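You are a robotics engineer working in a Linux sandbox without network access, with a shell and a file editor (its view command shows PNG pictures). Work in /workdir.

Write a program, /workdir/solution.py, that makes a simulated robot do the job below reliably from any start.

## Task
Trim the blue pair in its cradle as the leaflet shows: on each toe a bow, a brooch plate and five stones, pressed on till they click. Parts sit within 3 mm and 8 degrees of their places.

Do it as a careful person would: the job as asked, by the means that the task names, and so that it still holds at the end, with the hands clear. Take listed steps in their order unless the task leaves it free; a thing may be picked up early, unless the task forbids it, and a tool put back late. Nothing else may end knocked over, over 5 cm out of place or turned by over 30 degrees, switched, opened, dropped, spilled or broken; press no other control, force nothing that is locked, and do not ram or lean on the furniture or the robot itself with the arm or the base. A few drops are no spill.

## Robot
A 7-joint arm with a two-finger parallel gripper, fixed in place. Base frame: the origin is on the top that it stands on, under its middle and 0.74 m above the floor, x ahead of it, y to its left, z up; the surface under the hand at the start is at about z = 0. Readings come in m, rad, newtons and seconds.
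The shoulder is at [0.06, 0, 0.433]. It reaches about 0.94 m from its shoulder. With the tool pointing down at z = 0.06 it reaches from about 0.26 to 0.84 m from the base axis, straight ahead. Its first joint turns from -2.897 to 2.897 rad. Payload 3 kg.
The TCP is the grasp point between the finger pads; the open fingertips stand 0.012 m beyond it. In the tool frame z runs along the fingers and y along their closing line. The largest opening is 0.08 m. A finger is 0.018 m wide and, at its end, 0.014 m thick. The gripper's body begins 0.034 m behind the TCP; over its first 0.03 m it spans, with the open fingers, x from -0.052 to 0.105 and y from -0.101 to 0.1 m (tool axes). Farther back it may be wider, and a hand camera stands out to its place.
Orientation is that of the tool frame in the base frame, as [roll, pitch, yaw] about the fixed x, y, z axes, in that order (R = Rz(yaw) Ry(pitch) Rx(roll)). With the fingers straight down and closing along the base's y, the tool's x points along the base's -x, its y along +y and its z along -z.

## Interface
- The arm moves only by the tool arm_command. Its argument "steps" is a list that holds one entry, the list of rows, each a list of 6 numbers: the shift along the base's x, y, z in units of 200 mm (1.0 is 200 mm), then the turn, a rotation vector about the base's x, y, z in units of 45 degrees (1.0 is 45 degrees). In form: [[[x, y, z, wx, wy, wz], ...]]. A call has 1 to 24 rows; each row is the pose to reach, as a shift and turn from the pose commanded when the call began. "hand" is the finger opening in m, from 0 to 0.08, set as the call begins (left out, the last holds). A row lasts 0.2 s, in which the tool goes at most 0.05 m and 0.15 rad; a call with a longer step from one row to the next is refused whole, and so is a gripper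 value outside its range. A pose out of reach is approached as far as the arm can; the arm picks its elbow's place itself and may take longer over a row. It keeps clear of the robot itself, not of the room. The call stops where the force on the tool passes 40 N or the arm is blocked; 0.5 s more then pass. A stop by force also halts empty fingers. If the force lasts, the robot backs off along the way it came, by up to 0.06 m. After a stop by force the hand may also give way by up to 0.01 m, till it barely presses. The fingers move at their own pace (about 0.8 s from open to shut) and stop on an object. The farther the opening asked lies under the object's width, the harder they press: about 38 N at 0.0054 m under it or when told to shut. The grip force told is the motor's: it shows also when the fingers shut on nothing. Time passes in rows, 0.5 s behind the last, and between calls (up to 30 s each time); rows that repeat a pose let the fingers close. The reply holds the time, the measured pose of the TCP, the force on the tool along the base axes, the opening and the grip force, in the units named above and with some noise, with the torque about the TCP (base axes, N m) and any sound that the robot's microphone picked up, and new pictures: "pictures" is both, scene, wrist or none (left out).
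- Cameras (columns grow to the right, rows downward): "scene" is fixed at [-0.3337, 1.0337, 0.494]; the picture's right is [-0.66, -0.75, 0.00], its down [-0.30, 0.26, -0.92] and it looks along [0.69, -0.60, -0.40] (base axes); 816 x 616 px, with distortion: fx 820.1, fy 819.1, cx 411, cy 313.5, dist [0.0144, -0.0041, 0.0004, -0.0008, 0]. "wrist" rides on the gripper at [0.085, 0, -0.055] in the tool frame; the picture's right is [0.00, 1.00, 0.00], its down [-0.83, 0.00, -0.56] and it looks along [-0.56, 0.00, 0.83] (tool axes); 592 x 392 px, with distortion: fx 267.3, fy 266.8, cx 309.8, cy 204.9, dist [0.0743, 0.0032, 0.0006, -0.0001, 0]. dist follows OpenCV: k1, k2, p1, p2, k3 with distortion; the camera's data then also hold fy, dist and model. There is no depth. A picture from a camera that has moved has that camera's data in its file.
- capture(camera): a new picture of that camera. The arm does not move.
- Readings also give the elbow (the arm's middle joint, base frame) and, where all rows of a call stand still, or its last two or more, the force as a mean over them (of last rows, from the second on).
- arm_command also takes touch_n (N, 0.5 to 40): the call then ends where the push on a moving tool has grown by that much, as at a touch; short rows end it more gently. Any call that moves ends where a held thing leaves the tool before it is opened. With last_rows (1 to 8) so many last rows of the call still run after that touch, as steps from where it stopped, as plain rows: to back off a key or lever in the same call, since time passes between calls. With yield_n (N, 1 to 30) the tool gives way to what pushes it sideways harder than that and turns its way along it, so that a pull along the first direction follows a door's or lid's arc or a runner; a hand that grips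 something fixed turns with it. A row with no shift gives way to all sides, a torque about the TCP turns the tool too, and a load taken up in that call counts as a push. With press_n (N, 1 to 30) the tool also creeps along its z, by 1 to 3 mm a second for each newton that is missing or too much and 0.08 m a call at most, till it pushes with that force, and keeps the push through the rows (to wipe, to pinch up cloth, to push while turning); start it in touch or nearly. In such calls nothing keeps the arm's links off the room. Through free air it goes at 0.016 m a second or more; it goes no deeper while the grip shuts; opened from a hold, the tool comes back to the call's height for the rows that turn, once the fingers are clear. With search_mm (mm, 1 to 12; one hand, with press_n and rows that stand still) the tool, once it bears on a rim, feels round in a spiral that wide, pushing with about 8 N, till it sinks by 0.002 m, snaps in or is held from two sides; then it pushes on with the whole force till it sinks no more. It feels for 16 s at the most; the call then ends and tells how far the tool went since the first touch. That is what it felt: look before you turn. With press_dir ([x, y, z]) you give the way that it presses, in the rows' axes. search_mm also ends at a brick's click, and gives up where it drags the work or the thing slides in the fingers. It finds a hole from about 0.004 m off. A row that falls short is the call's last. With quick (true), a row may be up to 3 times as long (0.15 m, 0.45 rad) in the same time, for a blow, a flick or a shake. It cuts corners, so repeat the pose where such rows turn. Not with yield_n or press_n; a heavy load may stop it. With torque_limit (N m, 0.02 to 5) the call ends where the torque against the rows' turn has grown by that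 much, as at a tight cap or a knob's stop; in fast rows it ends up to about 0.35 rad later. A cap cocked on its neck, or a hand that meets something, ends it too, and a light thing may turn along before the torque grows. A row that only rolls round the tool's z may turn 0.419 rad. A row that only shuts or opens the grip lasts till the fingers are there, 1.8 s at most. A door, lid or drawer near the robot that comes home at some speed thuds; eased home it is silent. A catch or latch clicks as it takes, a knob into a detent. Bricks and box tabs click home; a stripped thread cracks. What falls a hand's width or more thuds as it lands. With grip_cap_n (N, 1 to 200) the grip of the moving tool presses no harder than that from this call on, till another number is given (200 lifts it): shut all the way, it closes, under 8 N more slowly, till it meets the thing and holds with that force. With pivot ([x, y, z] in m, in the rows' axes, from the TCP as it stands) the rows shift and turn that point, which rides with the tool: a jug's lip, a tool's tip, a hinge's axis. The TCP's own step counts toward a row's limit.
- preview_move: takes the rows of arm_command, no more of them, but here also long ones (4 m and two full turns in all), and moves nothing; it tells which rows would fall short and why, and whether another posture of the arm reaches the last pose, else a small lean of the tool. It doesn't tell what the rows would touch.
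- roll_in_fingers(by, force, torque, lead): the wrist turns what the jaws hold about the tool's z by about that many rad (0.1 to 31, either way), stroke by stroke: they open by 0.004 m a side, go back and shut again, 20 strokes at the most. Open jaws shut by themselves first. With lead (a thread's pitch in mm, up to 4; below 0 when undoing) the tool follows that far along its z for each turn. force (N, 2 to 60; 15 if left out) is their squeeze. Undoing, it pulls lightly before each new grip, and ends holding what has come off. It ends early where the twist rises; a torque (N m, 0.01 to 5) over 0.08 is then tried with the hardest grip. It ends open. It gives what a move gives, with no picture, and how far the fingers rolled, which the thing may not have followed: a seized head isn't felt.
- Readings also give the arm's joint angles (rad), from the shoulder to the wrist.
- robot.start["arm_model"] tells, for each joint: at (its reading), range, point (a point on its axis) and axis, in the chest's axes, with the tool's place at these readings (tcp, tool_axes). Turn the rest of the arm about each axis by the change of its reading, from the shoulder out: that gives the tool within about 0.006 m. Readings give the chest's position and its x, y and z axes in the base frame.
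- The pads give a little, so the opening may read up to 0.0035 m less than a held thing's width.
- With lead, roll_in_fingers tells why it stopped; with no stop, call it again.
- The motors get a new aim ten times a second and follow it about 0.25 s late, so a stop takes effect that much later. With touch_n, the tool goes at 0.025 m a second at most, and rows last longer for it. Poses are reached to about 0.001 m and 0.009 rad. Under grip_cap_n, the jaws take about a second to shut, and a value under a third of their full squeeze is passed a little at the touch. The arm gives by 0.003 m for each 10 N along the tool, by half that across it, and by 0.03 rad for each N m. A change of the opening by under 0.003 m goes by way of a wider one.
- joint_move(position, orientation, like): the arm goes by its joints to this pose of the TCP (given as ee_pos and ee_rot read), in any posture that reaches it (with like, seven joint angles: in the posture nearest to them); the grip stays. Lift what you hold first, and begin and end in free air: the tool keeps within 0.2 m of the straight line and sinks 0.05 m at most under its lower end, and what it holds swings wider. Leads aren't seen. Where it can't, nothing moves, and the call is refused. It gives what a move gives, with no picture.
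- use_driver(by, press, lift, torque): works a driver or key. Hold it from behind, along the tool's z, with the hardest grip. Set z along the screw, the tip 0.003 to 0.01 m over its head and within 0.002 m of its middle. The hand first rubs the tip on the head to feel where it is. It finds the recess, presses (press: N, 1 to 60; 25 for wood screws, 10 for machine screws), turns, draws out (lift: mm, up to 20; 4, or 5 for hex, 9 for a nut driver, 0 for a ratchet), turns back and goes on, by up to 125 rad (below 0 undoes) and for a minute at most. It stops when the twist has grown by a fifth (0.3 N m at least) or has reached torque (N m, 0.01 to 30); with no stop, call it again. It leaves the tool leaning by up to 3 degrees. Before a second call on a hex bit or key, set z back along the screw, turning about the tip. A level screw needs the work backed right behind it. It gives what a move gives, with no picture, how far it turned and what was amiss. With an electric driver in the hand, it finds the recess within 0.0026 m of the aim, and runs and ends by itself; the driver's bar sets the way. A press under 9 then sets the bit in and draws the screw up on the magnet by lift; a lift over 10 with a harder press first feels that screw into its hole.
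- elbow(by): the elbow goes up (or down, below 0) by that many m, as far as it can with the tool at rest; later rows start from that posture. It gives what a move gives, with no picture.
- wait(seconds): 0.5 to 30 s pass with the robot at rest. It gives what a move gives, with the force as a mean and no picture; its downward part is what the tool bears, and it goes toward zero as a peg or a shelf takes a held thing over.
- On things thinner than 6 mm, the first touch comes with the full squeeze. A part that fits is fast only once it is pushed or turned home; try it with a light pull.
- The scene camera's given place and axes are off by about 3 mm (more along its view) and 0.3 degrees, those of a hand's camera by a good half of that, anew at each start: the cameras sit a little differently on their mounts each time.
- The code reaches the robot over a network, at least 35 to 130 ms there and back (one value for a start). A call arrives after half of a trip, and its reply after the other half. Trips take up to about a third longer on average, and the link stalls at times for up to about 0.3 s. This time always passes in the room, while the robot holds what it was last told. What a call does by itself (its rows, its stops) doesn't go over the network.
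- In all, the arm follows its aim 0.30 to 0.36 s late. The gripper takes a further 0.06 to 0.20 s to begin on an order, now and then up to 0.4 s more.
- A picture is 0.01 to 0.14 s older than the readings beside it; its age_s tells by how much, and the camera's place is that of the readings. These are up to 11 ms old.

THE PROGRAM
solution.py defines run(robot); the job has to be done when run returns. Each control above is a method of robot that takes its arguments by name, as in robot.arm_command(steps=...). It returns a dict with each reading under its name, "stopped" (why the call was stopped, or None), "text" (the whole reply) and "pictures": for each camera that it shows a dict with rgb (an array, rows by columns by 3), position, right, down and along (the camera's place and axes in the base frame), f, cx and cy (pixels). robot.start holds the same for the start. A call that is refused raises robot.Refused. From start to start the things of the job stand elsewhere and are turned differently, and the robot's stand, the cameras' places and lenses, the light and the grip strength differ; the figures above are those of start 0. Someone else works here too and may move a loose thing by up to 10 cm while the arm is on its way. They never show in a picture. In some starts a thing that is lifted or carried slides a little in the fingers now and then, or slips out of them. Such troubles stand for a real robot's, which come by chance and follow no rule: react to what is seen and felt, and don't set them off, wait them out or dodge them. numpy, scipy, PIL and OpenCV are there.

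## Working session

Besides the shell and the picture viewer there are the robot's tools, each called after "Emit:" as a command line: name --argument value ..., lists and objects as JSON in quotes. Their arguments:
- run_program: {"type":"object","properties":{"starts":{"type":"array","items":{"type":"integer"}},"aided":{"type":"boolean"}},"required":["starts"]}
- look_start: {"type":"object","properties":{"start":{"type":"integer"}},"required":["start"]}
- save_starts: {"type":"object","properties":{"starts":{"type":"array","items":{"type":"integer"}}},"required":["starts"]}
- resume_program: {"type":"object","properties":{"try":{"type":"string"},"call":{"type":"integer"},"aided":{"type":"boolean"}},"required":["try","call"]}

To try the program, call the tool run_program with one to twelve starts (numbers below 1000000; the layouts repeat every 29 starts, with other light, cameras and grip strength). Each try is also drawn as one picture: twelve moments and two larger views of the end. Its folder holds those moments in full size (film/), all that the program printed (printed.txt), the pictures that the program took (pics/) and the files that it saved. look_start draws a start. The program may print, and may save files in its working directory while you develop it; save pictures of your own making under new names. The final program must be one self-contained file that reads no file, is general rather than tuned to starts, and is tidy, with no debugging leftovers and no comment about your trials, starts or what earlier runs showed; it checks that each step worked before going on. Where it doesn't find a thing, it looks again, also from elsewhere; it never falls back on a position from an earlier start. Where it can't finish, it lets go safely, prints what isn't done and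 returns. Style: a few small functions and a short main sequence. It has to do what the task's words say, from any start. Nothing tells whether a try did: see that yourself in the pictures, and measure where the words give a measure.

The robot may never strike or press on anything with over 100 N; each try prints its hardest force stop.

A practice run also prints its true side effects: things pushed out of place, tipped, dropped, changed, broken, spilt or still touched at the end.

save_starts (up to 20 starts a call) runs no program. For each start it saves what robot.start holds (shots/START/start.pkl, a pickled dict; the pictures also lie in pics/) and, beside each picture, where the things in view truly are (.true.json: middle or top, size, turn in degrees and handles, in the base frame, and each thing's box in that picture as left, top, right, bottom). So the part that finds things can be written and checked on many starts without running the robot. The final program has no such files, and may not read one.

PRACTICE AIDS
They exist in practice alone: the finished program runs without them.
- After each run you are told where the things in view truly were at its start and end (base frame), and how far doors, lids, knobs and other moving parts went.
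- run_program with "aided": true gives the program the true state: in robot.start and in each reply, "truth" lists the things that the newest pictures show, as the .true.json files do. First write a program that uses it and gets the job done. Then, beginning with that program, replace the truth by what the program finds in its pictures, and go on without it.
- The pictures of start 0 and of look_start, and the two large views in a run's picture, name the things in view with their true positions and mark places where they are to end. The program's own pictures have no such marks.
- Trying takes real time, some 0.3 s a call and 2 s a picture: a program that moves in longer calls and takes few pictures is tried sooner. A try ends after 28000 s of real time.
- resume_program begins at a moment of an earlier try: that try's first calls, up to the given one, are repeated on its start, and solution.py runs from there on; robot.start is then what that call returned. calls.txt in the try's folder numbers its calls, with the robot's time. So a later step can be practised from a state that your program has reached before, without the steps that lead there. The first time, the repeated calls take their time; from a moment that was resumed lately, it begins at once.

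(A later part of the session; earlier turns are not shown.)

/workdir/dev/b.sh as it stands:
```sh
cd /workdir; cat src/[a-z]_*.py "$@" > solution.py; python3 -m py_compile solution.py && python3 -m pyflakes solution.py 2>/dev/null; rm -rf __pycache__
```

```bash
cd /workdir; sh dev/b.sh; for s in 418 157 414 167 170 172 143; do echo "== $s"; grep -v " fit " runs/038_start$s/out.txt | grep -E "PRINT|set_true|straighten|push_home|force on|40 N" | sed 's/, .F.*//; s/the commanded.*//' | cut -c1-130; done
```

```text
== 418
[44 127] PRINT Setback: the arm was stopped: stopped in row 8: the held thing left the tool; 
[78 210]     . stopped in row 15: the force on the tool changed by as much as was ask [] z 59.7 F [0.5, -0.5, -2.8] w 0.05
[104 250]     . stopped in row 15: the force on the tool changed by as much as was ask [] z 59.6 F [-0.2, -0.6, -2.2] w 0.0498
[130 288]     . stopped in row 6: the force on the tool changed by as much as was aske [] z 97.3 F [-0.5, 0.1, -0.5] w 0.0147
[150 322]     . stopped in row 4: the force on the tool changed by as much as was aske [] z 100.7 F [0.7, -0.1, 0.4] w 0.0147
[152 326]     . stopped in row 11: the force on the tool changed by as much as was ask [] z 85.7 F [0.4, 0.5, 0.4] w 0.0147
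[170 357]     . stopped in row 7: the force on the tool changed by as much as was aske [] z 92.4 F [0.0, 0.1, -0.8] w 0.0364
[172 360]     . stopped in row 3: the force on the tool passed its limit at 40 N (the  [] z 86.9 F [0.5, 0.6, 0.8] w 0.0364
[189 390]     . stopped in row 7: the force on the tool changed by as much as was aske [] z 96.2 F [0.9, 0.3, -0.3] w 0.0368
[191 393]     . stopped in row 4: the force on the tool changed by as much as was aske [] z 96.8 F [0.8, 1.1, -0.6] w 0.0368
[193 396]     . stopped in row 4: the force on the tool changed by as much as was aske [] z 96.8 F [1.1, 0.0, 1.2] w 0.0368
[195 400]     . stopped in row 9: the force on the tool changed by as much as was aske [] z 88.1 F [1.2, -0.1, 0.5] w 0.0368
[213 428]     . stopped in row 9: the force on the tool changed by as much as was aske ['heard: snap'] z 95.9 F [0.0, -0.1, -0.3] 
[231 457] PRINT Setback: the arm was stopped: stopped in row 10: the held thing left the tool; 
[260 530]     . stopped in row 6: the force on the tool changed by as much as was aske [] z 99.4 F [0.3, 0.0, 1.4] w 0.0117
[262 533]     . stopped in row 5: the force on the tool changed by as much as was aske ['heard: snap'] z 95.3 F [0.0, -0.9, -0.5] 
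[283 568]     . stopped in row 6: the force on the tool changed by as much as was aske [] z 98.1 F [0.3, -0.7, -0.3] w 0.0118
[285 571]     . stopped in row 3: the force on the tool changed by as much as was aske [] z 98.1 F [-0.1, 0.3, 2.0] w 0.0118
[287 574]     . stopped in row 5: the force on the tool changed by as much as was aske [] z 97.8 F [-0.9, 0.0, 0.0] w 0.0118
[289 576]     . stopped in row 4: the force on the tool changed by as much as was aske [] z 98.2 F [-0.6, 0.2, 0.2] w 0.0118
[310 617]     . stopped in row 7: the force on the tool changed by as much as was aske ['heard: snap'] z 95.3 F [0.5, -0.7, 1.1] w
[327 648]     . stopped in row 8: the force on the tool changed by as much as was aske ['heard: snap'] z 94.5 F [-0.1, 0.6, 0.9] w
[345 679]     . stopped in row 6: the force on the tool changed by as much as was aske [] z 99.3 F [0.0, -0.4, 1.2] w 0.0118
[347 683]     . stopped in row 7: the force on the tool changed by as much as was aske ['heard: snap'] z 95.4 F [0.9, 0.3, 0.4] w 
[365 720]     . stopped in row 5: the force on the tool changed by as much as was aske [] z 99.1 F [0.1, 0.2, 0.7] w 0.0125
[367 722]     . stopped in row 4: the force on the tool changed by as much as was aske [] z 99.1 F [-0.3, 0.1, 0.3] w 0.0125
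[369 725]     . stopped in row 5: the force on the tool changed by as much as was aske [] z 98.3 F [-1.0, -0.2, -0.8] w 0.0125
[371 728]     . stopped in row 4: the force on the tool changed by as much as was aske [] z 99.2 F [-0.5, -0.2, 1.0] w 0.0125
[390 762]     . stopped in row 6: the force on the tool changed by as much as was aske [] z 99.9 F [-0.3, 0.6, 0.6] w 0.0121
[392 765]     . stopped in row 5: the force on the tool changed by as much as was aske [] z 98.7 F [0.0, -0.1, 0.0] w 0.0121
[394 768]     . stopped in row 5: the force on the tool changed by as much as was aske ['heard: snap'] z 96.1 F [0.5, -1.8, -0.1] 
[410 791] set_true ('bow', 0.0, [0.0, -0.0]
[425 811] set_true ('brooch plate', 0.0, [-0.0, -0.0]
[438 830] set_true ('brooch plate', 0.0, [0.0, -0.0]
[457 855] set_true ('brooch plate', 0.0, [0.0, 0.0]
[469 868] straighten ([0.6, 0.3, 0.2, -0.0], [[-0.1, -0.3], [0.3, 0.2]]) (7s)
[485 894]     . stopped in row 6: the force on the tool changed by as much as was aske [] z 109.7 F [-0.4, 0.9, 0.9] w 0.016
[487 897]     . stopped in row 4: the force on the tool changed by as much as was aske [] z 109.0 F [-0.1, 0.7, -1.1] w 0.016
[489 900]     . stopped in row 6: the force on the tool changed by as much as was aske [] z 105.5 F [-1.0, -0.6, 0.9] w 0.016
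[506 931]     . stopped in row 6: the force on the tool changed by as much as was aske [] z 110.2 F [-0.7, -1.3, 1.1] w 0.0158
[508 934]     . stopped in row 4: the force on the tool changed by as much as was aske [] z 109.9 F [-2.0, -1.0, 0.4] w 0.0158
[510 936]     . stopped in row 4: the force on the tool changed by as much as was aske [] z 109.6 F [-0.5, -0.8, 0.1] w 0.0158
[512 939]     . stopped in row 6: the force on the tool changed by as much as was aske ['heard: snap'] z 105.2 F [0.7, -0.3, -1.9]
[531 966] set_true ('brooch plate', 0.0, [0.0, 0.0]
[541 976] straighten ([0.5, 0.0, 0.2, -0.2], [[0.1, 0.1], [0.5, -0.1]]) (5s)
[544 981]     . stopped in row 9: the force on the tool changed by as much as was aske [] z 112.0 F [0.1, 0.5, 0.6] w 0.0022
[546 985] push_home ('centre stone', 9) 
[550 990]     . stopped in row 9: the force on the tool changed by as much as was aske ['heard: snap'] z 112.0 F [-0.5, -0.7, 2.5]
[552 994] push_home ('centre stone', 10) 
== 157
[45 137]     . stopped in row 15: the force on the tool changed by as much as was ask [] z 59.6 F [0.0, -0.5, -2.3] w 0.0497
[67 175]     . stopped in row 15: the force on the tool changed by as much as was ask [] z 59.8 F [0.4, -0.3, -1.3] w 0.0496
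[90 212]     . stopped in row 13: the force on the tool changed by as much as was ask [] z 85.3 F [-1.4, -0.4, -0.4] w 0.0152
[106 241]     . stopped in row 13: the force on the tool changed by as much as was ask [] z 86.6 F [0.1, 0.1, 1.1] w 0.0148
[124 273]     . stopped in row 6: the force on the tool changed by as much as was aske [] z 95.7 F [-0.5, 0.7, 0.4] w 0.0366
[126 276]     . stopped in row 9: the force on the tool changed by as much as was aske [] z 87.4 F [0.0, 0.4, -0.1] w 0.0366
[142 308]     . stopped in row 11: the force on the tool changed by as much as was ask [] z 90.4 F [0.0, 0.2, 1.7] w 0.0368
[160 338]     . stopped in row 8: the force on the tool changed by as much as was aske ['heard: snap'] z 95.5 F [0.6, 0.7, 0.7] w 
[178 373]     . stopped in row 8: the force on the tool changed by as much as was aske ['heard: snap'] z 95.6 F [1.3, 0.9, 0.0] w 
[195 404]     . stopped in row 8: the force on the tool changed by as much as was aske ['heard: snap'] z 95.4 F [-0.1, 0.3, 0.9] w
[212 437]     . stopped in row 8: the force on the tool changed by as much as was aske ['heard: snap'] z 96.0 F [-0.9, -0.6, -0.2]
[226 465]     . stopped in row 9: the force on the tool changed by as much as was aske ['heard: snap'] z 95.4 F [-1.0, -0.1, 3.1] 
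[240 495]     . stopped in row 8: the force on the tool changed by as much as was aske ['heard: snap'] z 94.7 F [0.6, -1.1, -0.6] 
[257 532]     . stopped in row 8: the force on the tool changed by as much as was aske ['heard: snap'] z 95.9 F [0.0, 0.2, 0.2] w 
[277 570]     . stopped in row 8: the force on the tool changed by as much as was aske ['heard: snap'] z 96.4 F [0.2, 0.7, 1.5] w 
[295 594] set_true ('brooch plate', 0.0, [-0.0, 0.0]
[307 609] straighten ([0.7, 0.7, 0.1, 1.0], [[-0.5, -0.1], [-0.4, -0.2]]) (5s)
[321 636]     . stopped in row 8: the force on the tool changed by as much as was aske ['heard: snap'] z 105.1 F [1.2, 0.9, -1.5] 
[336 668]     . stopped in row 9: the force on the tool changed by as much as was aske [] z 104.7 F [-0.5, -1.1, -0.1] w 0.0165
[340 674] PRINT Setback: the centre stone did not go home
[349 686]     . stopped in row 9: the force on the tool changed by as much as was aske [] z 105.4 F [-1.3, 0.4, 0.8] w 0.0165
[353 693] PRINT Setback: the centre stone did not go home
[359 706]     . stopped in row 9: the force on the tool changed by as much as was aske [] z 32.3 F [0.4, 0.8, 0.6] w 0.0165
[399 818]     . stopped in row 9: the force on the tool changed by as much as was aske ['heard: snap'] z 105.0 F [0.1, 0.3, -2.1] 
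[411 832] straighten ([0.7, 0.7, 0.1, 0.9], [[-0.6, 0.4], [0.1, -0.8]]) 
== 414
[44 130]     . stopped in row 11: the force on the tool changed by as much as was ask [] z 89.5 F [-0.5, 0.6, -1.6] w 0.0572
[62 159]     . stopped in row 14: the force on the tool changed by as much as was ask [] z 59.8 F [0.0, -0.1, -2.6] w 0.0499
[93 215]     . stopped in row 14: the force on the tool changed by as much as was ask [] z 59.7 F [0.6, 0.3, -2.1] w 0.0495
[113 249]     . stopped in row 6: the force on the tool changed by as much as was aske [] z 99.8 F [-0.5, 0.4, 0.0] w 0.015
[115 252]     . stopped in row 3: the force on the tool changed by as much as was aske [] z 101.3 F [-0.3, 0.7, 0.8] w 0.015
[117 255]     . stopped in row 5: the force on the tool changed by as much as was aske [] z 100.0 F [0.1, -0.2, 1.0] w 0.015
[119 258]     . stopped in row 6: the force on the tool changed by as much as was aske [] z 95.3 F [0.6, 0.6, -0.2] w 0.015
[136 290]     . stopped in row 6: the force on the tool changed by as much as was aske [] z 100.3 F [0.5, -0.1, 1.1] w 0.015
[138 293]     . stopped in row 4: the force on the tool changed by as much as was aske [] z 100.1 F [-1.0, -0.1, 0.2] w 0.015
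[140 296]     . stopped in row 3: the force on the tool changed by as much as was aske [] z 101.4 F [-0.1, -0.5, 0.7] w 0.015
[142 298]     . stopped in row 4: the force on the tool changed by as much as was aske [] z 101.4 F [-0.1, 0.3, 0.8] w 0.0149
[159 330]     . stopped in row 7: the force on the tool changed by as much as was aske [] z 93.8 F [0.5, -0.2, -0.5] w 0.037
[178 365]     . stopped in row 9: the force on the tool changed by as much as was aske [] z 88.8 F [-0.6, 0.0, 0.3] w 0.037
[197 398]     . stopped in row 6: the force on the tool changed by as much as was aske [] z 98.1 F [0.3, 0.6, 1.7] w 0.0119
[199 402]     . stopped in row 6: the force on the tool changed by as much as was aske ['heard: snap'] z 94.4 F [0.2, 1.2, 0.0] w 
[217 436]     . stopped in row 6: the force on the tool changed by as much as was aske [] z 99.6 F [0.1, 0.5, 0.3] w 0.0118
[219 438]     . stopped in row 4: the force on the tool changed by as much as was aske [] z 99.5 F [-1.4, 0.6, -0.1] w 0.0118
[221 441]     . stopped in row 4: the force on the tool changed by as much as was aske [] z 99.6 F [0.8, -0.3, 0.4] w 0.0118
[223 444]     . stopped in row 7: the force on the tool changed by as much as was aske ['heard: snap'] z 95.9 F [0.4, 1.0, -1.1] w
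[243 480]     . stopped in row 6: the force on the tool changed by as much as was aske [] z 98.7 F [0.5, -0.7, 1.1] w 0.0116
[245 483]     . stopped in row 6: the force on the tool changed by as much as was aske ['heard: snap'] z 95.3 F [0.5, 0.4, 0.9] w 
[263 515]     . stopped in row 9: the force on the tool changed by as much as was aske ['heard: snap'] z 95.0 F [-0.3, 0.0, 0.8] w
[277 540]     . stopped in row 7: the force on the tool changed by as much as was aske [] z 99.5 F [-0.5, -0.2, 0.1] w 0.0119
[279 543]     . stopped in row 4: the force on the tool changed by as much as was aske [] z 98.8 F [-0.5, -1.0, 0.1] w 0.0119
[281 545]     . stopped in row 4: the force on the tool changed by as much as was aske [] z 99.4 F [-1.2, 0.1, 1.0] w 0.0119
[283 549]     . stopped in row 7: the force on the tool changed by as much as was aske ['heard: snap'] z 95.3 F [-0.6, -0.8, 0.6] 
[302 583]     . stopped in row 8: the force on the tool changed by as much as was aske ['heard: snap'] z 95.0 F [-0.7, 0.4, 0.2] w
[318 618]     . stopped in row 6: the force on the tool changed by as much as was aske [] z 98.5 F [-0.6, 0.4, 0.7] w 0.0121
[320 621]     . stopped in row 6: the force on the tool changed by as much as was aske ['heard: snap'] z 94.5 F [-0.7, 0.3, -1.0] 
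[342 666]     . stopped in row 6: the force on the tool changed by as much as was aske [] z 98.8 F [0.4, -0.3, -0.4] w 0.0123
[344 669]     . stopped in row 5: the force on the tool changed by as much as was aske [] z 99.0 F [-0.4, -1.3, 0.3] w 0.0123
[346 672]     . stopped in row 4: the force on the tool changed by as much as was aske [] z 98.7 F [-0.3, 0.5, 0.8] w 0.0123
[348 675]     . stopped in row 4: the force on the tool changed by as much as was aske [] z 99.0 F [-0.2, 0.3, 1.8] w 0.0123
[365 707] set_true ('bow', 0.0, [0.0, 0.0]
[374 722] set_true ('brooch plate', 0.0, [0.0, 0.0]
[386 739] set_true ('brooch plate', 0.0, [-0.0, 0.0]
[401 762] set_true ('brooch plate', 0.0, [-0.0, 0.0]
[417 784] set_true ('brooch plate', 0.0, [-0.0, -0.0]
[419 786] SETBACK in straighten a bow, plate or shoe stays out of true
[419 786] PRINT Setback: a bow, plate or shoe stays out of true
[431 806] straighten ([1.2, 0.2, 0.3, 0.3], [[-0.2, 0.5], [-0.7, 0.8]]) 
[447 838]     . stopped in row 9: the force on the tool changed by as much as was aske ['heard: snap'] z 105.1 F [0.7, 1.1, -0.5] 
[465 875]     . stopped in row 6: the force on the tool changed by as much as was aske [] z 110.4 F [-0.4, -0.2, -0.1] w 0.0163
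[467 877]     . stopped in row 4: the force on the tool changed by as much as was aske [] z 109.9 F [-0.3, 0.3, 0.5] w 0.0163
[469 880]     . stopped in row 4: the force on the tool changed by as much as was aske [] z 109.6 F [-0.4, 1.0, -0.2] w 0.0163
[471 883]     . stopped in row 4: the force on the tool changed by as much as was aske [] z 110.5 F [0.0, 1.2, -0.6] w 0.0163
[492 916] set_true ('brooch plate', 0.0, [0.0, -0.0]
[504 933] set_true ('brooch plate', 0.0, [0.0, 0.0]
[512 943] straighten ([1.4, 0.5, 0.0, 0.4], [[0.6, 0.7], [0.7, 0.9]]) (4s)
== 167
[43 137]     . stopped in row 15: the force on the tool changed by as much as was ask [] z 59.5 F [0.4, 0.3, -2.6] w 0.0497
[65 174]     . stopped in row 15: the force on the tool changed by as much as was ask [] z 59.5 F [-0.9, -0.3, -1.4] w 0.0496
[85 207]     . stopped in row 6: the force on the tool changed by as much as was aske [] z 98.9 F [0.1, -0.2, -0.7] w 0.0144
[87 210]     . stopped in row 4: the force on the tool changed by as much as was aske [] z 99.3 F [0.1, -0.6, -0.2] w 0.0144
[89 214]     . stopped in row 12: the force on the tool changed by as much as was ask [] z 85.2 F [-0.9, 0.1, 0.2] w 0.0144
[104 242]     . stopped in row 13: the force on the tool changed by as much as was ask [] z 85.1 F [0.5, 1.2, 0.5] w 0.0147
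[121 274]     . stopped in row 10: the force on the tool changed by as much as was ask [] z 87.2 F [-0.9, 0.3, 1.8] w 0.0367
[135 302]     . stopped in row 6: the force on the tool changed by as much as was aske [] z 95.3 F [0.2, 1.4, -0.7] w 0.0367
[137 305]     . stopped in row 9: the force on the tool changed by as much as was aske [] z 87.8 F [-0.2, -0.1, 0.1] w 0.0367
[153 335]     . stopped in row 9: the force on the tool changed by as much as was aske ['heard: snap'] z 94.7 F [0.2, 0.6, 1.0] w 
[170 369]     . stopped in row 9: the force on the tool changed by as much as was aske ['heard: snap'] z 95.0 F [0.2, 0.6, 1.3] w 
[186 400]     . stopped in row 8: the force on the tool changed by as much as was aske ['heard: snap'] z 95.5 F [0.1, 0.9, 0.3] w 
[202 432]     . stopped in row 8: the force on the tool changed by as much as was aske ['heard: snap'] z 95.0 F [-0.3, -0.2, 0.7] 
[217 462]     . stopped in row 9: the force on the tool changed by as much as was aske ['heard: snap'] z 95.2 F [-0.4, -1.0, 1.3] 
[234 500]     . stopped in row 6: the force on the tool changed by as much as was aske [] z 98.9 F [0.1, -1.0, -0.7] w 0.0118
[236 504]     . stopped in row 6: the force on the tool changed by as much as was aske ['heard: snap'] z 95.3 F [-0.6, 0.3, 1.0] w
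[251 534]     . stopped in row 9: the force on the tool changed by as much as was aske ['heard: snap'] z 95.1 F [-0.1, 0.1, 1.2] w
[265 565]     . stopped in row 8: the force on the tool changed by as much as was aske ['heard: snap'] z 95.2 F [0.4, 0.1, -0.5] w
[282 591] set_true ('brooch plate', 0.0, [-0.0, -0.0]
[292 605] straighten ([0.8, 0.2, 0.2, 0.2], [[0.6, 0.7], [0.0, 0.9]]) (5s)
[310 636]     . stopped in row 7: the force on the tool changed by as much as was aske [] z 108.8 F [0.8, 0.2, -0.2] w 0.0162
[329 670]     . stopped in row 6: the force on the tool changed by as much as was aske [] z 110.8 F [0.5, -0.1, -1.6] w 0.0156
[331 673]     . stopped in row 4: the force on the tool changed by as much as was aske [] z 111.1 F [-1.0, -1.0, 1.1] w 0.0156
[333 676]     . stopped in row 4: the force on the tool changed by as much as was aske [] z 110.5 F [0.2, 0.7, -0.6] w 0.0156
[352 706] set_true ('brooch plate', 0.0, [0.0, 0.0]
[364 720] straighten ([0.6, 0.1, 0.4, 0.2], [[0.9, 0.3], [0.4, 0.4]]) (4s)
== 170
[40 130]     . stopped in row 15: the force on the tool changed by as much as was ask [] z 59.8 F [-0.2, 0.0, -3.0] w 0.0499
[64 167]     . stopped in row 15: the force on the tool changed by as much as was ask [] z 60.3 F [0.1, 0.3, -2.8] w 0.0498
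[87 202]     . stopped in row 6: the force on the tool changed by as much as was aske [] z 98.7 F [0.3, 0.0, 0.3] w 0.0149
[89 206]     . stopped in row 11: the force on the tool changed by as much as was ask [] z 85.1 F [-0.1, 0.1, 0.2] w 0.0149
[106 236]     . stopped in row 13: the force on the tool changed by as much as was ask [] z 86.0 F [0.8, -0.4, 0.5] w 0.015
[123 266]     . stopped in row 6: the force on the tool changed by as much as was aske [] z 95.1 F [0.6, 0.6, 0.6] w 0.0368
[125 268]     . stopped in row 4: the force on the tool changed by as much as was aske [] z 94.7 F [0.1, 0.2, -0.6] w 0.0368
[127 272]     . stopped in row 8: the force on the tool changed by as much as was aske [] z 87.0 F [0.1, 0.7, 0.1] w 0.0368
[144 302]     . stopped in row 6: the force on the tool changed by as much as was aske [] z 96.4 F [0.6, 0.0, 0.2] w 0.0369
[146 305]     . stopped in row 4: the force on the tool changed by as much as was aske [] z 96.8 F [-0.1, -0.1, 0.4] w 0.0369
[148 308]     . stopped in row 9: the force on the tool changed by as much as was aske [] z 87.5 F [-0.3, 0.7, 0.7] w 0.0369
[165 341]     . stopped in row 6: the force on the tool changed by as much as was aske [] z 99.0 F [1.5, -0.1, -0.6] w 0.0123
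[167 343]     . stopped in row 4: the force on the tool changed by as much as was aske [] z 98.0 F [0.6, -0.4, 0.2] w 0.0123
[169 346]     . stopped in row 6: the force on the tool changed by as much as was aske ['heard: snap'] z 95.1 F [-0.5, -0.1, -0.5]
[186 376]     . stopped in row 8: the force on the tool changed by as much as was aske ['heard: snap'] z 94.7 F [-0.3, 0.3, -0.2] 
[203 407]     . stopped in row 8: the force on the tool changed by as much as was aske ['heard: snap'] z 94.7 F [0.7, -0.8, -0.1] 
[221 438]     . stopped in row 8: the force on the tool changed by as much as was aske ['heard: snap'] z 94.5 F [0.7, -0.7, 0.0] w
[236 464]     . stopped in row 6: the force on the tool changed by as much as was aske [] z 98.9 F [0.2, -0.3, 0.1] w 0.0122
[238 467]     . stopped in row 6: the force on the tool changed by as much as was aske ['heard: snap'] z 95.0 F [-0.1, -0.8, 0.1] 
[257 509]     . stopped in row 8: the force on the tool changed by as much as was aske ['heard: snap'] z 98.6 F [0.1, -0.4, 0.5] w
[274 546]     . stopped in row 7: the force on the tool changed by as much as was aske [] z 98.7 F [1.2, 0.7, 1.2] w 0.0119
[276 549]     . stopped in row 4: the force on the tool changed by as much as was aske [] z 99.1 F [0.0, 0.1, 1.7] w 0.0119
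[278 552]     . stopped in row 4: the force on the tool changed by as much as was aske [] z 98.7 F [-0.3, -0.1, 2.0] w 0.0119
[280 554]     . stopped in row 4: the force on the tool changed by as much as was aske [] z 99.1 F [0.5, -1.0, 0.7] w 0.0119
[300 596] PRINT Setback: no pink stone was found
[325 679] PRINT Setback: no pink stone was found
[368 786]     . stopped in row 10: the force on the tool changed by as much as was ask [] z 25.8 F [-0.7, -0.1, 0.3] w 0.0117
[382 812]     . stopped in row 8: the force on the tool changed by as much as was aske ['heard: snap'] z 94.6 F [0.9, 0.2, -0.8] w
[397 835] set_true ('bow', -0.0, [0.0, 0.0]
[409 852] set_true ('brooch plate', 0.0, [0.0, 0.0]
[420 868] set_true ('brooch plate', 0.0, [0.0, 0.0]
[436 891] set_true ('brooch plate', -0.0, [0.0, 0.0]
[453 914] set_true ('brooch plate', 0.0, [0.0, -0.0]
[453 914] SETBACK in straighten a bow, plate or shoe stays out of true
[453 914] PRINT Setback: a bow, plate or shoe stays out of true
[475 942] set_true ('brooch plate', 0.0, [0.0, 0.0]
[485 952] straighten ([0.5, 0.6, 0.3, 0.2], [[-0.5, -0.1], [-0.5, 0.7]]) (4s)
[502 983]     . stopped in row 7: the force on the tool changed by as much as was aske [] z 109.4 F [0.5, -0.1, 0.2] w 0.0159
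[515 1004] PRINT Setback: the centre stone is not between the fingers as it should be
[526 1019]     . stopped in row 8: the force on the tool changed by as much as was aske ['heard: snap'] z 107.6 F [-2.0, 0.4, 0.1]
[544 1043] set_true ('brooch plate', 0.0, [0.0, 0.0]
[556 1056] straighten ([1.0, 0.4, 0.4, 0.5], [[-1.1, -0.5], [-0.7, 0.3]]) (4s)
== 172
[45 129]     . stopped in row 15: the force on the tool changed by as much as was ask [] z 59.5 F [0.1, 0.1, -2.0] w 0.0493
[69 165]     . stopped in row 14: the force on the tool changed by as much as was ask [] z 60.7 F [0.3, 0.0, -1.6] w 0.0496
[92 200]     . stopped in row 5: the force on the tool changed by as much as was aske [] z 99.5 F [-0.6, -0.3, -0.8] w 0.0146
[94 203]     . stopped in row 4: the force on the tool changed by as much as was aske [] z 100.2 F [0.5, -0.6, -0.2] w 0.0146
[96 206]     . stopped in row 4: the force on the tool changed by as much as was aske [] z 99.0 F [-0.1, 0.7, 0.3] w 0.0146
[98 208]     . stopped in row 4: the force on the tool changed by as much as was aske [] z 99.2 F [0.0, 0.1, 0.7] w 0.0146
[100 222]     . stopped in row 6: the force on the tool passed its limit at 40 N (the  ['the tool went since the first touch: [-0.
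[119 253]     . stopped in row 6: the force on the tool changed by as much as was aske [] z 98.7 F [-0.3, -0.9, -0.1] w 0.015
[121 256]     . stopped in row 4: the force on the tool changed by as much as was aske [] z 98.9 F [2.0, -1.2, 0.6] w 0.015
[123 258]     . stopped in row 4: the force on the tool changed by as much as was aske [] z 98.9 F [0.0, -1.5, 0.1] w 0.015
[125 261]     . stopped in row 4: the force on the tool changed by as much as was aske [] z 98.8 F [0.2, 0.2, 0.9] w 0.015
[145 298]     . stopped in row 5: the force on the tool changed by as much as was aske [] z 95.9 F [0.2, -0.9, 0.2] w 0.0367
[147 301]     . stopped in row 8: the force on the tool changed by as much as was aske [] z 87.1 F [0.3, -0.2, 0.1] w 0.0367
[163 329]     . stopped in row 6: the force on the tool changed by as much as was aske [] z 96.2 F [0.2, -0.7, 0.6] w 0.037
[165 332]     . stopped in row 9: the force on the tool changed by as much as was aske [] z 87.4 F [0.4, -0.3, 0.8] w 0.037
[181 364]     . stopped in row 8: the force on the tool changed by as much as was aske ['heard: snap'] z 94.2 F [0.4, -0.3, -0.3] 
[198 397]     . stopped in row 7: the force on the tool changed by as much as was aske [] z 99.4 F [-0.3, 0.2, -0.2] w 0.0119
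[200 401]     . stopped in row 6: the force on the tool changed by as much as was aske ['heard: snap'] z 95.9 F [0.3, -0.7, -0.3] 
[219 441]     . stopped in row 9: the force on the tool changed by as much as was aske ['heard: snap'] z 96.1 F [0.3, -0.9, -0.1] 
[236 474]     . stopped in row 9: the force on the tool changed by as much as was aske ['heard: snap'] z 95.1 F [0.0, -0.2, 2.6] w
[255 506]     . stopped in row 8: the force on the tool changed by as much as was aske ['heard: snap'] z 94.7 F [1.8, -0.3, -0.5] 
[272 540]     . stopped in row 8: the force on the tool changed by as much as was aske ['heard: snap'] z 94.4 F [0.3, 1.1, 1.1] w 
[289 574]     . stopped in row 8: the force on the tool changed by as much as was aske ['heard: snap'] z 95.5 F [0.2, -0.1, 1.9] w
[306 609]     . stopped in row 9: the force on the tool changed by as much as was aske ['heard: snap'] z 95.4 F [0.7, -0.1, 1.6] w
[327 642] set_true ('brooch plate', -0.0, [0.0, 0.0]
[339 660] set_true ('brooch plate', 0.0, [-0.0, -0.0]
[351 675] straighten ([-0.9, 0.4, 0.3, -0.2], [[0.1, 0.2], [-0.4, 0.9]]) (5s)
[366 706]     . stopped in row 9: the force on the tool changed by as much as was aske ['heard: snap'] z 106.1 F [-0.1, 1.8, -0.2]
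[388 741]     . stopped in row 9: the force on the tool changed by as much as was aske ['heard: snap'] z 104.9 F [1.3, 1.0, -1.7] 
[408 769] set_true ('brooch plate', 0.0, [-0.0, 0.0]
[426 794] set_true ('brooch plate', -0.0, [-0.0, 0.0]
[444 819] set_true ('brooch plate', -0.0, [0.0, 0.0]
[444 819] SETBACK in straighten a bow, plate or shoe stays out of true
[444 819] PRINT Setback: a bow, plate or shoe stays out of true
[466 848] set_true ('brooch plate', 0.0, [-0.0, -0.0]
[476 859] straighten ([-0.9, 0.5, 0.2, -0.1], [[0.4, 0.1], [-0.7, 0.4]]) (4s)
== 143
[48 134] PRINT Setback: the arm was stopped: stopped in row 5: the held thing left the tool; 
[78 207]     . stopped in row 15: the force on the tool changed by as much as was ask [] z 59.1 F [0.0, 1.0, -2.1] w 0.0502
[103 245]     . stopped in row 15: the force on the tool changed by as much as was ask [] z 60.0 F [-0.4, 0.2, -1.4] w 0.05
[126 281]     . stopped in row 5: the force on the tool changed by as much as was aske [] z 99.2 F [0.6, -0.6, 0.2] w 0.0156
[128 284]     . stopped in row 4: the force on the tool changed by as much as was aske [] z 98.9 F [0.2, 0.0, -0.6] w 0.0156
[130 287]     . stopped in row 9: the force on the tool changed by as much as was aske [] z 89.8 F [0.4, 0.5, 0.1] w 0.0156
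[151 325]     . stopped in row 13: the force on the tool changed by as much as was ask [] z 85.1 F [0.7, 0.2, -0.3] w 0.015
[167 355]     . stopped in row 5: the force on the tool changed by as much as was aske [] z 95.3 F [-0.3, -1.1, -0.1] w 0.0371
[169 358]     . stopped in row 4: the force on the tool changed by as much as was aske [] z 96.7 F [-0.8, -0.1, -0.1] w 0.0371
[171 361]     . stopped in row 5: the force on the tool changed by as much as was aske [] z 94.3 F [-1.1, 0.4, -0.2] w 0.0371
[173 365]     . stopped in row 9: the force on the tool changed by as much as was aske [] z 87.1 F [0.4, -0.5, -0.8] w 0.0371
[188 392]     . stopped in row 6: the force on the tool changed by as much as was aske [] z 96.0 F [-0.5, -0.9, -0.1] w 0.037
[190 395]     . stopped in row 3: the force on the tool changed by as much as was aske [] z 97.0 F [-1.2, -0.2, 0.5] w 0.037
[192 398]     . stopped in row 5: the force on the tool changed by as much as was aske [] z 96.4 F [-0.2, -0.5, -0.5] w 0.037
[194 401]     . stopped in row 4: the force on the tool changed by as much as was aske [] z 96.0 F [0.0, -0.5, -0.9] w 0.037
[214 442] PRINT Setback: the arm was stopped: stopped in row 8: the held thing left the tool; 
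[240 513]     . stopped in row 10: the force on the tool changed by as much as was ask [] z 24.0 F [0.7, 0.5, 0.1] w 0.0119
[257 544]     . stopped in row 8: the force on the tool changed by as much as was aske ['heard: snap'] z 96.1 F [-0.2, 0.6, -0.3] 
[273 575]     . stopped in row 8: the force on the tool changed by as much as was aske ['heard: snap'] z 94.3 F [0.8, -0.1, 0.1] w
[295 625]     . stopped in row 6: the force on the tool changed by as much as was aske [] z 98.8 F [0.2, -0.5, 0.3] w 0.012
[297 628]     . stopped in row 6: the force on the tool changed by as much as was aske ['heard: snap'] z 95.1 F [0.1, -0.5, -0.3] 
[316 663]     . stopped in row 8: the force on the tool changed by as much as was aske ['heard: snap'] z 94.7 F [0.0, -0.6, -0.4] 
[338 700]     . stopped in row 8: the force on the tool changed by as much as was aske ['heard: snap'] z 96.4 F [-0.4, 0.1, -0.4] 
[356 733]     . stopped in row 8: the force on the tool changed by as much as was aske ['heard: snap'] z 95.3 F [0.1, -0.4, 0.0] w
[374 772]     . stopped in row 9: the force on the tool changed by as much as was aske ['heard: snap'] z 95.4 F [-0.5, 0.4, 1.3] w
[391 807]     . stopped in row 8: the force on the tool changed by as much as was aske ['heard: snap'] z 95.4 F [0.3, -2.2, -1.6] 
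[412 837] set_true ('brooch plate', 0.0, [-0.0, 0.0]
[423 853] set_true ('brooch plate', 0.0, [-0.0, -0.0]
[433 864] straighten ([1.1, 0.8, -0.5, 0.0], [[0.5, 0.9], [0.1, -0.4]]) (4s)
[451 893]     . stopped in row 7: the force on the tool changed by as much as was aske [] z 111.2 F [0.2, 0.2, -0.1] w 0.0158
[453 896]     . stopped in row 6: the force on the tool changed by as much as was aske ['heard: snap'] z 106.8 F [0.9, -0.9, -1.6]
[474 932]     . stopped in row 9: the force on the tool changed by as much as was aske ['heard: snap'] z 104.9 F [-0.1, 0.6, -1.8]
[486 947] straighten ([0.8, 0.4, -0.7, -0.3], [[-0.1, 1.1], [-0.1, 0.4]]) 
```

```bash
cd /workdir && tail -30 solution.py && python3 dev/lint.py; wc -l solution.py; cat dev/t035.txt | head -5; cat dev/chk.py; cat dev/last.py; grep -n "open(\|pickle\|truth\|imwrite" solution.py
```

```text
        except troubles as trouble:
            print(f'Setback: {trouble}')
        with suppress(*troubles):
            recover(bench)
    return False


def trim(bench, steps):
    """Take the steps. Before and after the centre stones, see that all sits square and fast."""
    for stage, lift, limit in ((steps[:-2], 1.2, 3.5), (steps, 0.0, 5.0)):
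        while any(step.part is None for step in stage):
            if not persist(bench, do_step, stage):
                return [step.name for step in steps if step.part is None]
        parts = [step.part for step in stage]
        true = persist(bench, straighten, parts[2:6], lift, limit)
        persist(bench, firm_up, parts[6:])
    fast = bench.arm.clicks >= len(parts[6:])
    return ['setting the parts true'] * (not true) + ['fastening a stone'] * (not fast)


def run(robot):
    bench, cradle = Bench(robot), Step('cradle', CRADLE)
    steps = leaflet_steps(cradle)
    undone = [step.name for step in steps]
    if persist(bench, explore):
        cradle.part = bench.loose(CRADLE)[0]
        persist(bench, make_room, [Thing(step.kind, step.slot, cradle.part) for step in steps[:2]])
        undone = trim(bench, steps)
    persist(bench, retire)
    print('Not done: ' + ', '.join(undone) if undone else 'Both shoes are trimmed.')
long scan 34
long pick_options 28
retire unused {'attempt'}
unused def __init__
unused def __post_init__
unused def __init__
unused def __init__
long route 33
undefined set()
blank runs 0 trailing 0 "se 'Both shoes are trimmed.')\n"
1787 solution.py
406 375 320 -90;S 374 264 81 91;S 373 377 81 90;B 318 263 75 -89;P 317 263 82 0;B 317 378 75 -90;P 316 377 82 -90;k 328 365 87;k 329 275 87;k 329 251 87;k 305 251 87;G 317 378 90;k 304 365 87;k 328 389 87;k 304 389 87;k 305 275 87
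407 341 278 87;S 346 333 81 -93;S 340 222 81 -94;B 402 331 75 -93;P 402 331 82 177;B 397 218 75 -93;P 397 218 82 -1;k 389 320 87;k 409 229 87;k 413 319 87;k 391 344 87;G 396 218 90;k 384 206 87;k 415 343 87;k 385 230 87;k 408 205 87
408 513 -35 49;S 552 6 81 -132;S 478 -78 81 -132;B 594 -31 75 -132;P 594 -32 82 -42;B 520 -115 75 -131;P 520 -116 82 139;k 519 -99 87;k 611 -31 87;k 503 -117 87;k 593 -15 87;G 520 -116 90;k 521 -133 87;k 595 -49 87;k 577 -33 87;k 537 -115 87
409 395 -1 -171;S 339 -9 81 9;S 450 9 81 10;B 441 65 75 -170;P 330 47 82 -82;B 330 47 75 -171;P 441 65 82 -79;k 316 57 87;k 431 51 87;k 340 60 87;G 441 65 90;k 319 33 87;k 450 79 87;k 455 55 87;k 427 74 87;G 330 47 90
410 202 -372 -82;S 209 -429 81 98;S 193 -316 81 97;B 153 -437 75 97;P 152 -436 82 -173;B 136 -323 75 97;P 136 -323 82 -172;k 147 -309 87;k 142 -450 87;k 150 -333 87;k 162 -423 87;G 137 -323 90;k 126 -336 87;k 139 -426 87;k 123 -312 87;k 166 -447 87
"""usage: chk.py file ; lines: start | cradle x y yaw | then tokens K x y z yaw ;"""
import sys, numpy as np
for line in open(sys.argv[1]):
    if not line.strip(): continue
    head,*rest=line.split(';')
    s,cx,cy,cyaw=head.split(); c=np.array([float(cx),float(cy)]); a=np.radians(float(cyaw)+90)
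    R=np.array([[np.cos(a),np.sin(a)],[-np.sin(a),np.cos(a)]])
    worst={}; n={}; wy=0; zbad=[]
    for t in rest:
        k,x,y,z,*yaw=t.split(); p=R@(np.array([float(x),float(y)])-c)
        nom={'S':[(-1.3,q*56.5) for q in(1,-1)],'B':[(-58,q*56.8) for q in(1,-1)]}
        nom['P']=nom['G']=nom['B']; nom['k']=[(u+i,v+j) for u,v in nom['B'] for i in(12,-12) for j in(12,-12)]
        d=min(np.hypot(*(p-q)) for q in nom[k]); worst[k]=max(worst.get(k,0),d); n[k]=n.get(k,0)+1
        if float(z)!={'S':81,'B':75,'P':82,'k':87,'G':90}[k]: zbad.append(t)
        if yaw: wy=max(wy,abs((float(yaw[0])-float(cyaw)+45)%90-45))
    print(s,{k:round(float(v),1) for k,v in worst.items()},n,'yaw',wy,'z wrong:',zbad)
import sys, glob, cv2, numpy as np
run=sys.argv[1]; tiles=[]
for d in sorted(glob.glob(f'/workdir/runs/{run}_start*')):
    ps=sorted(glob.glob(d+'/pics/*wrist.png'))
    row=[]
    for p in ps[-2:]:
        im=cv2.imread(p); h,w=im.shape[:2]
        im=cv2.resize(im[20:230,190:430],(300,262),interpolation=cv2.INTER_CUBIC)
        cv2.putText(im,d[-3:]+' '+p.split('/')[-1][:3],(4,18),0,0.6,(255,255,0),2); row.append(im)
    tiles+=row
while len(tiles)%4: tiles.append(0*tiles[0])
cv2.imwrite(f'/workdir/dev/last_{run}.png',np.vstack([np.hstack(tiles[i:i+4]) for i in range(0,len(tiles),4)]))
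```

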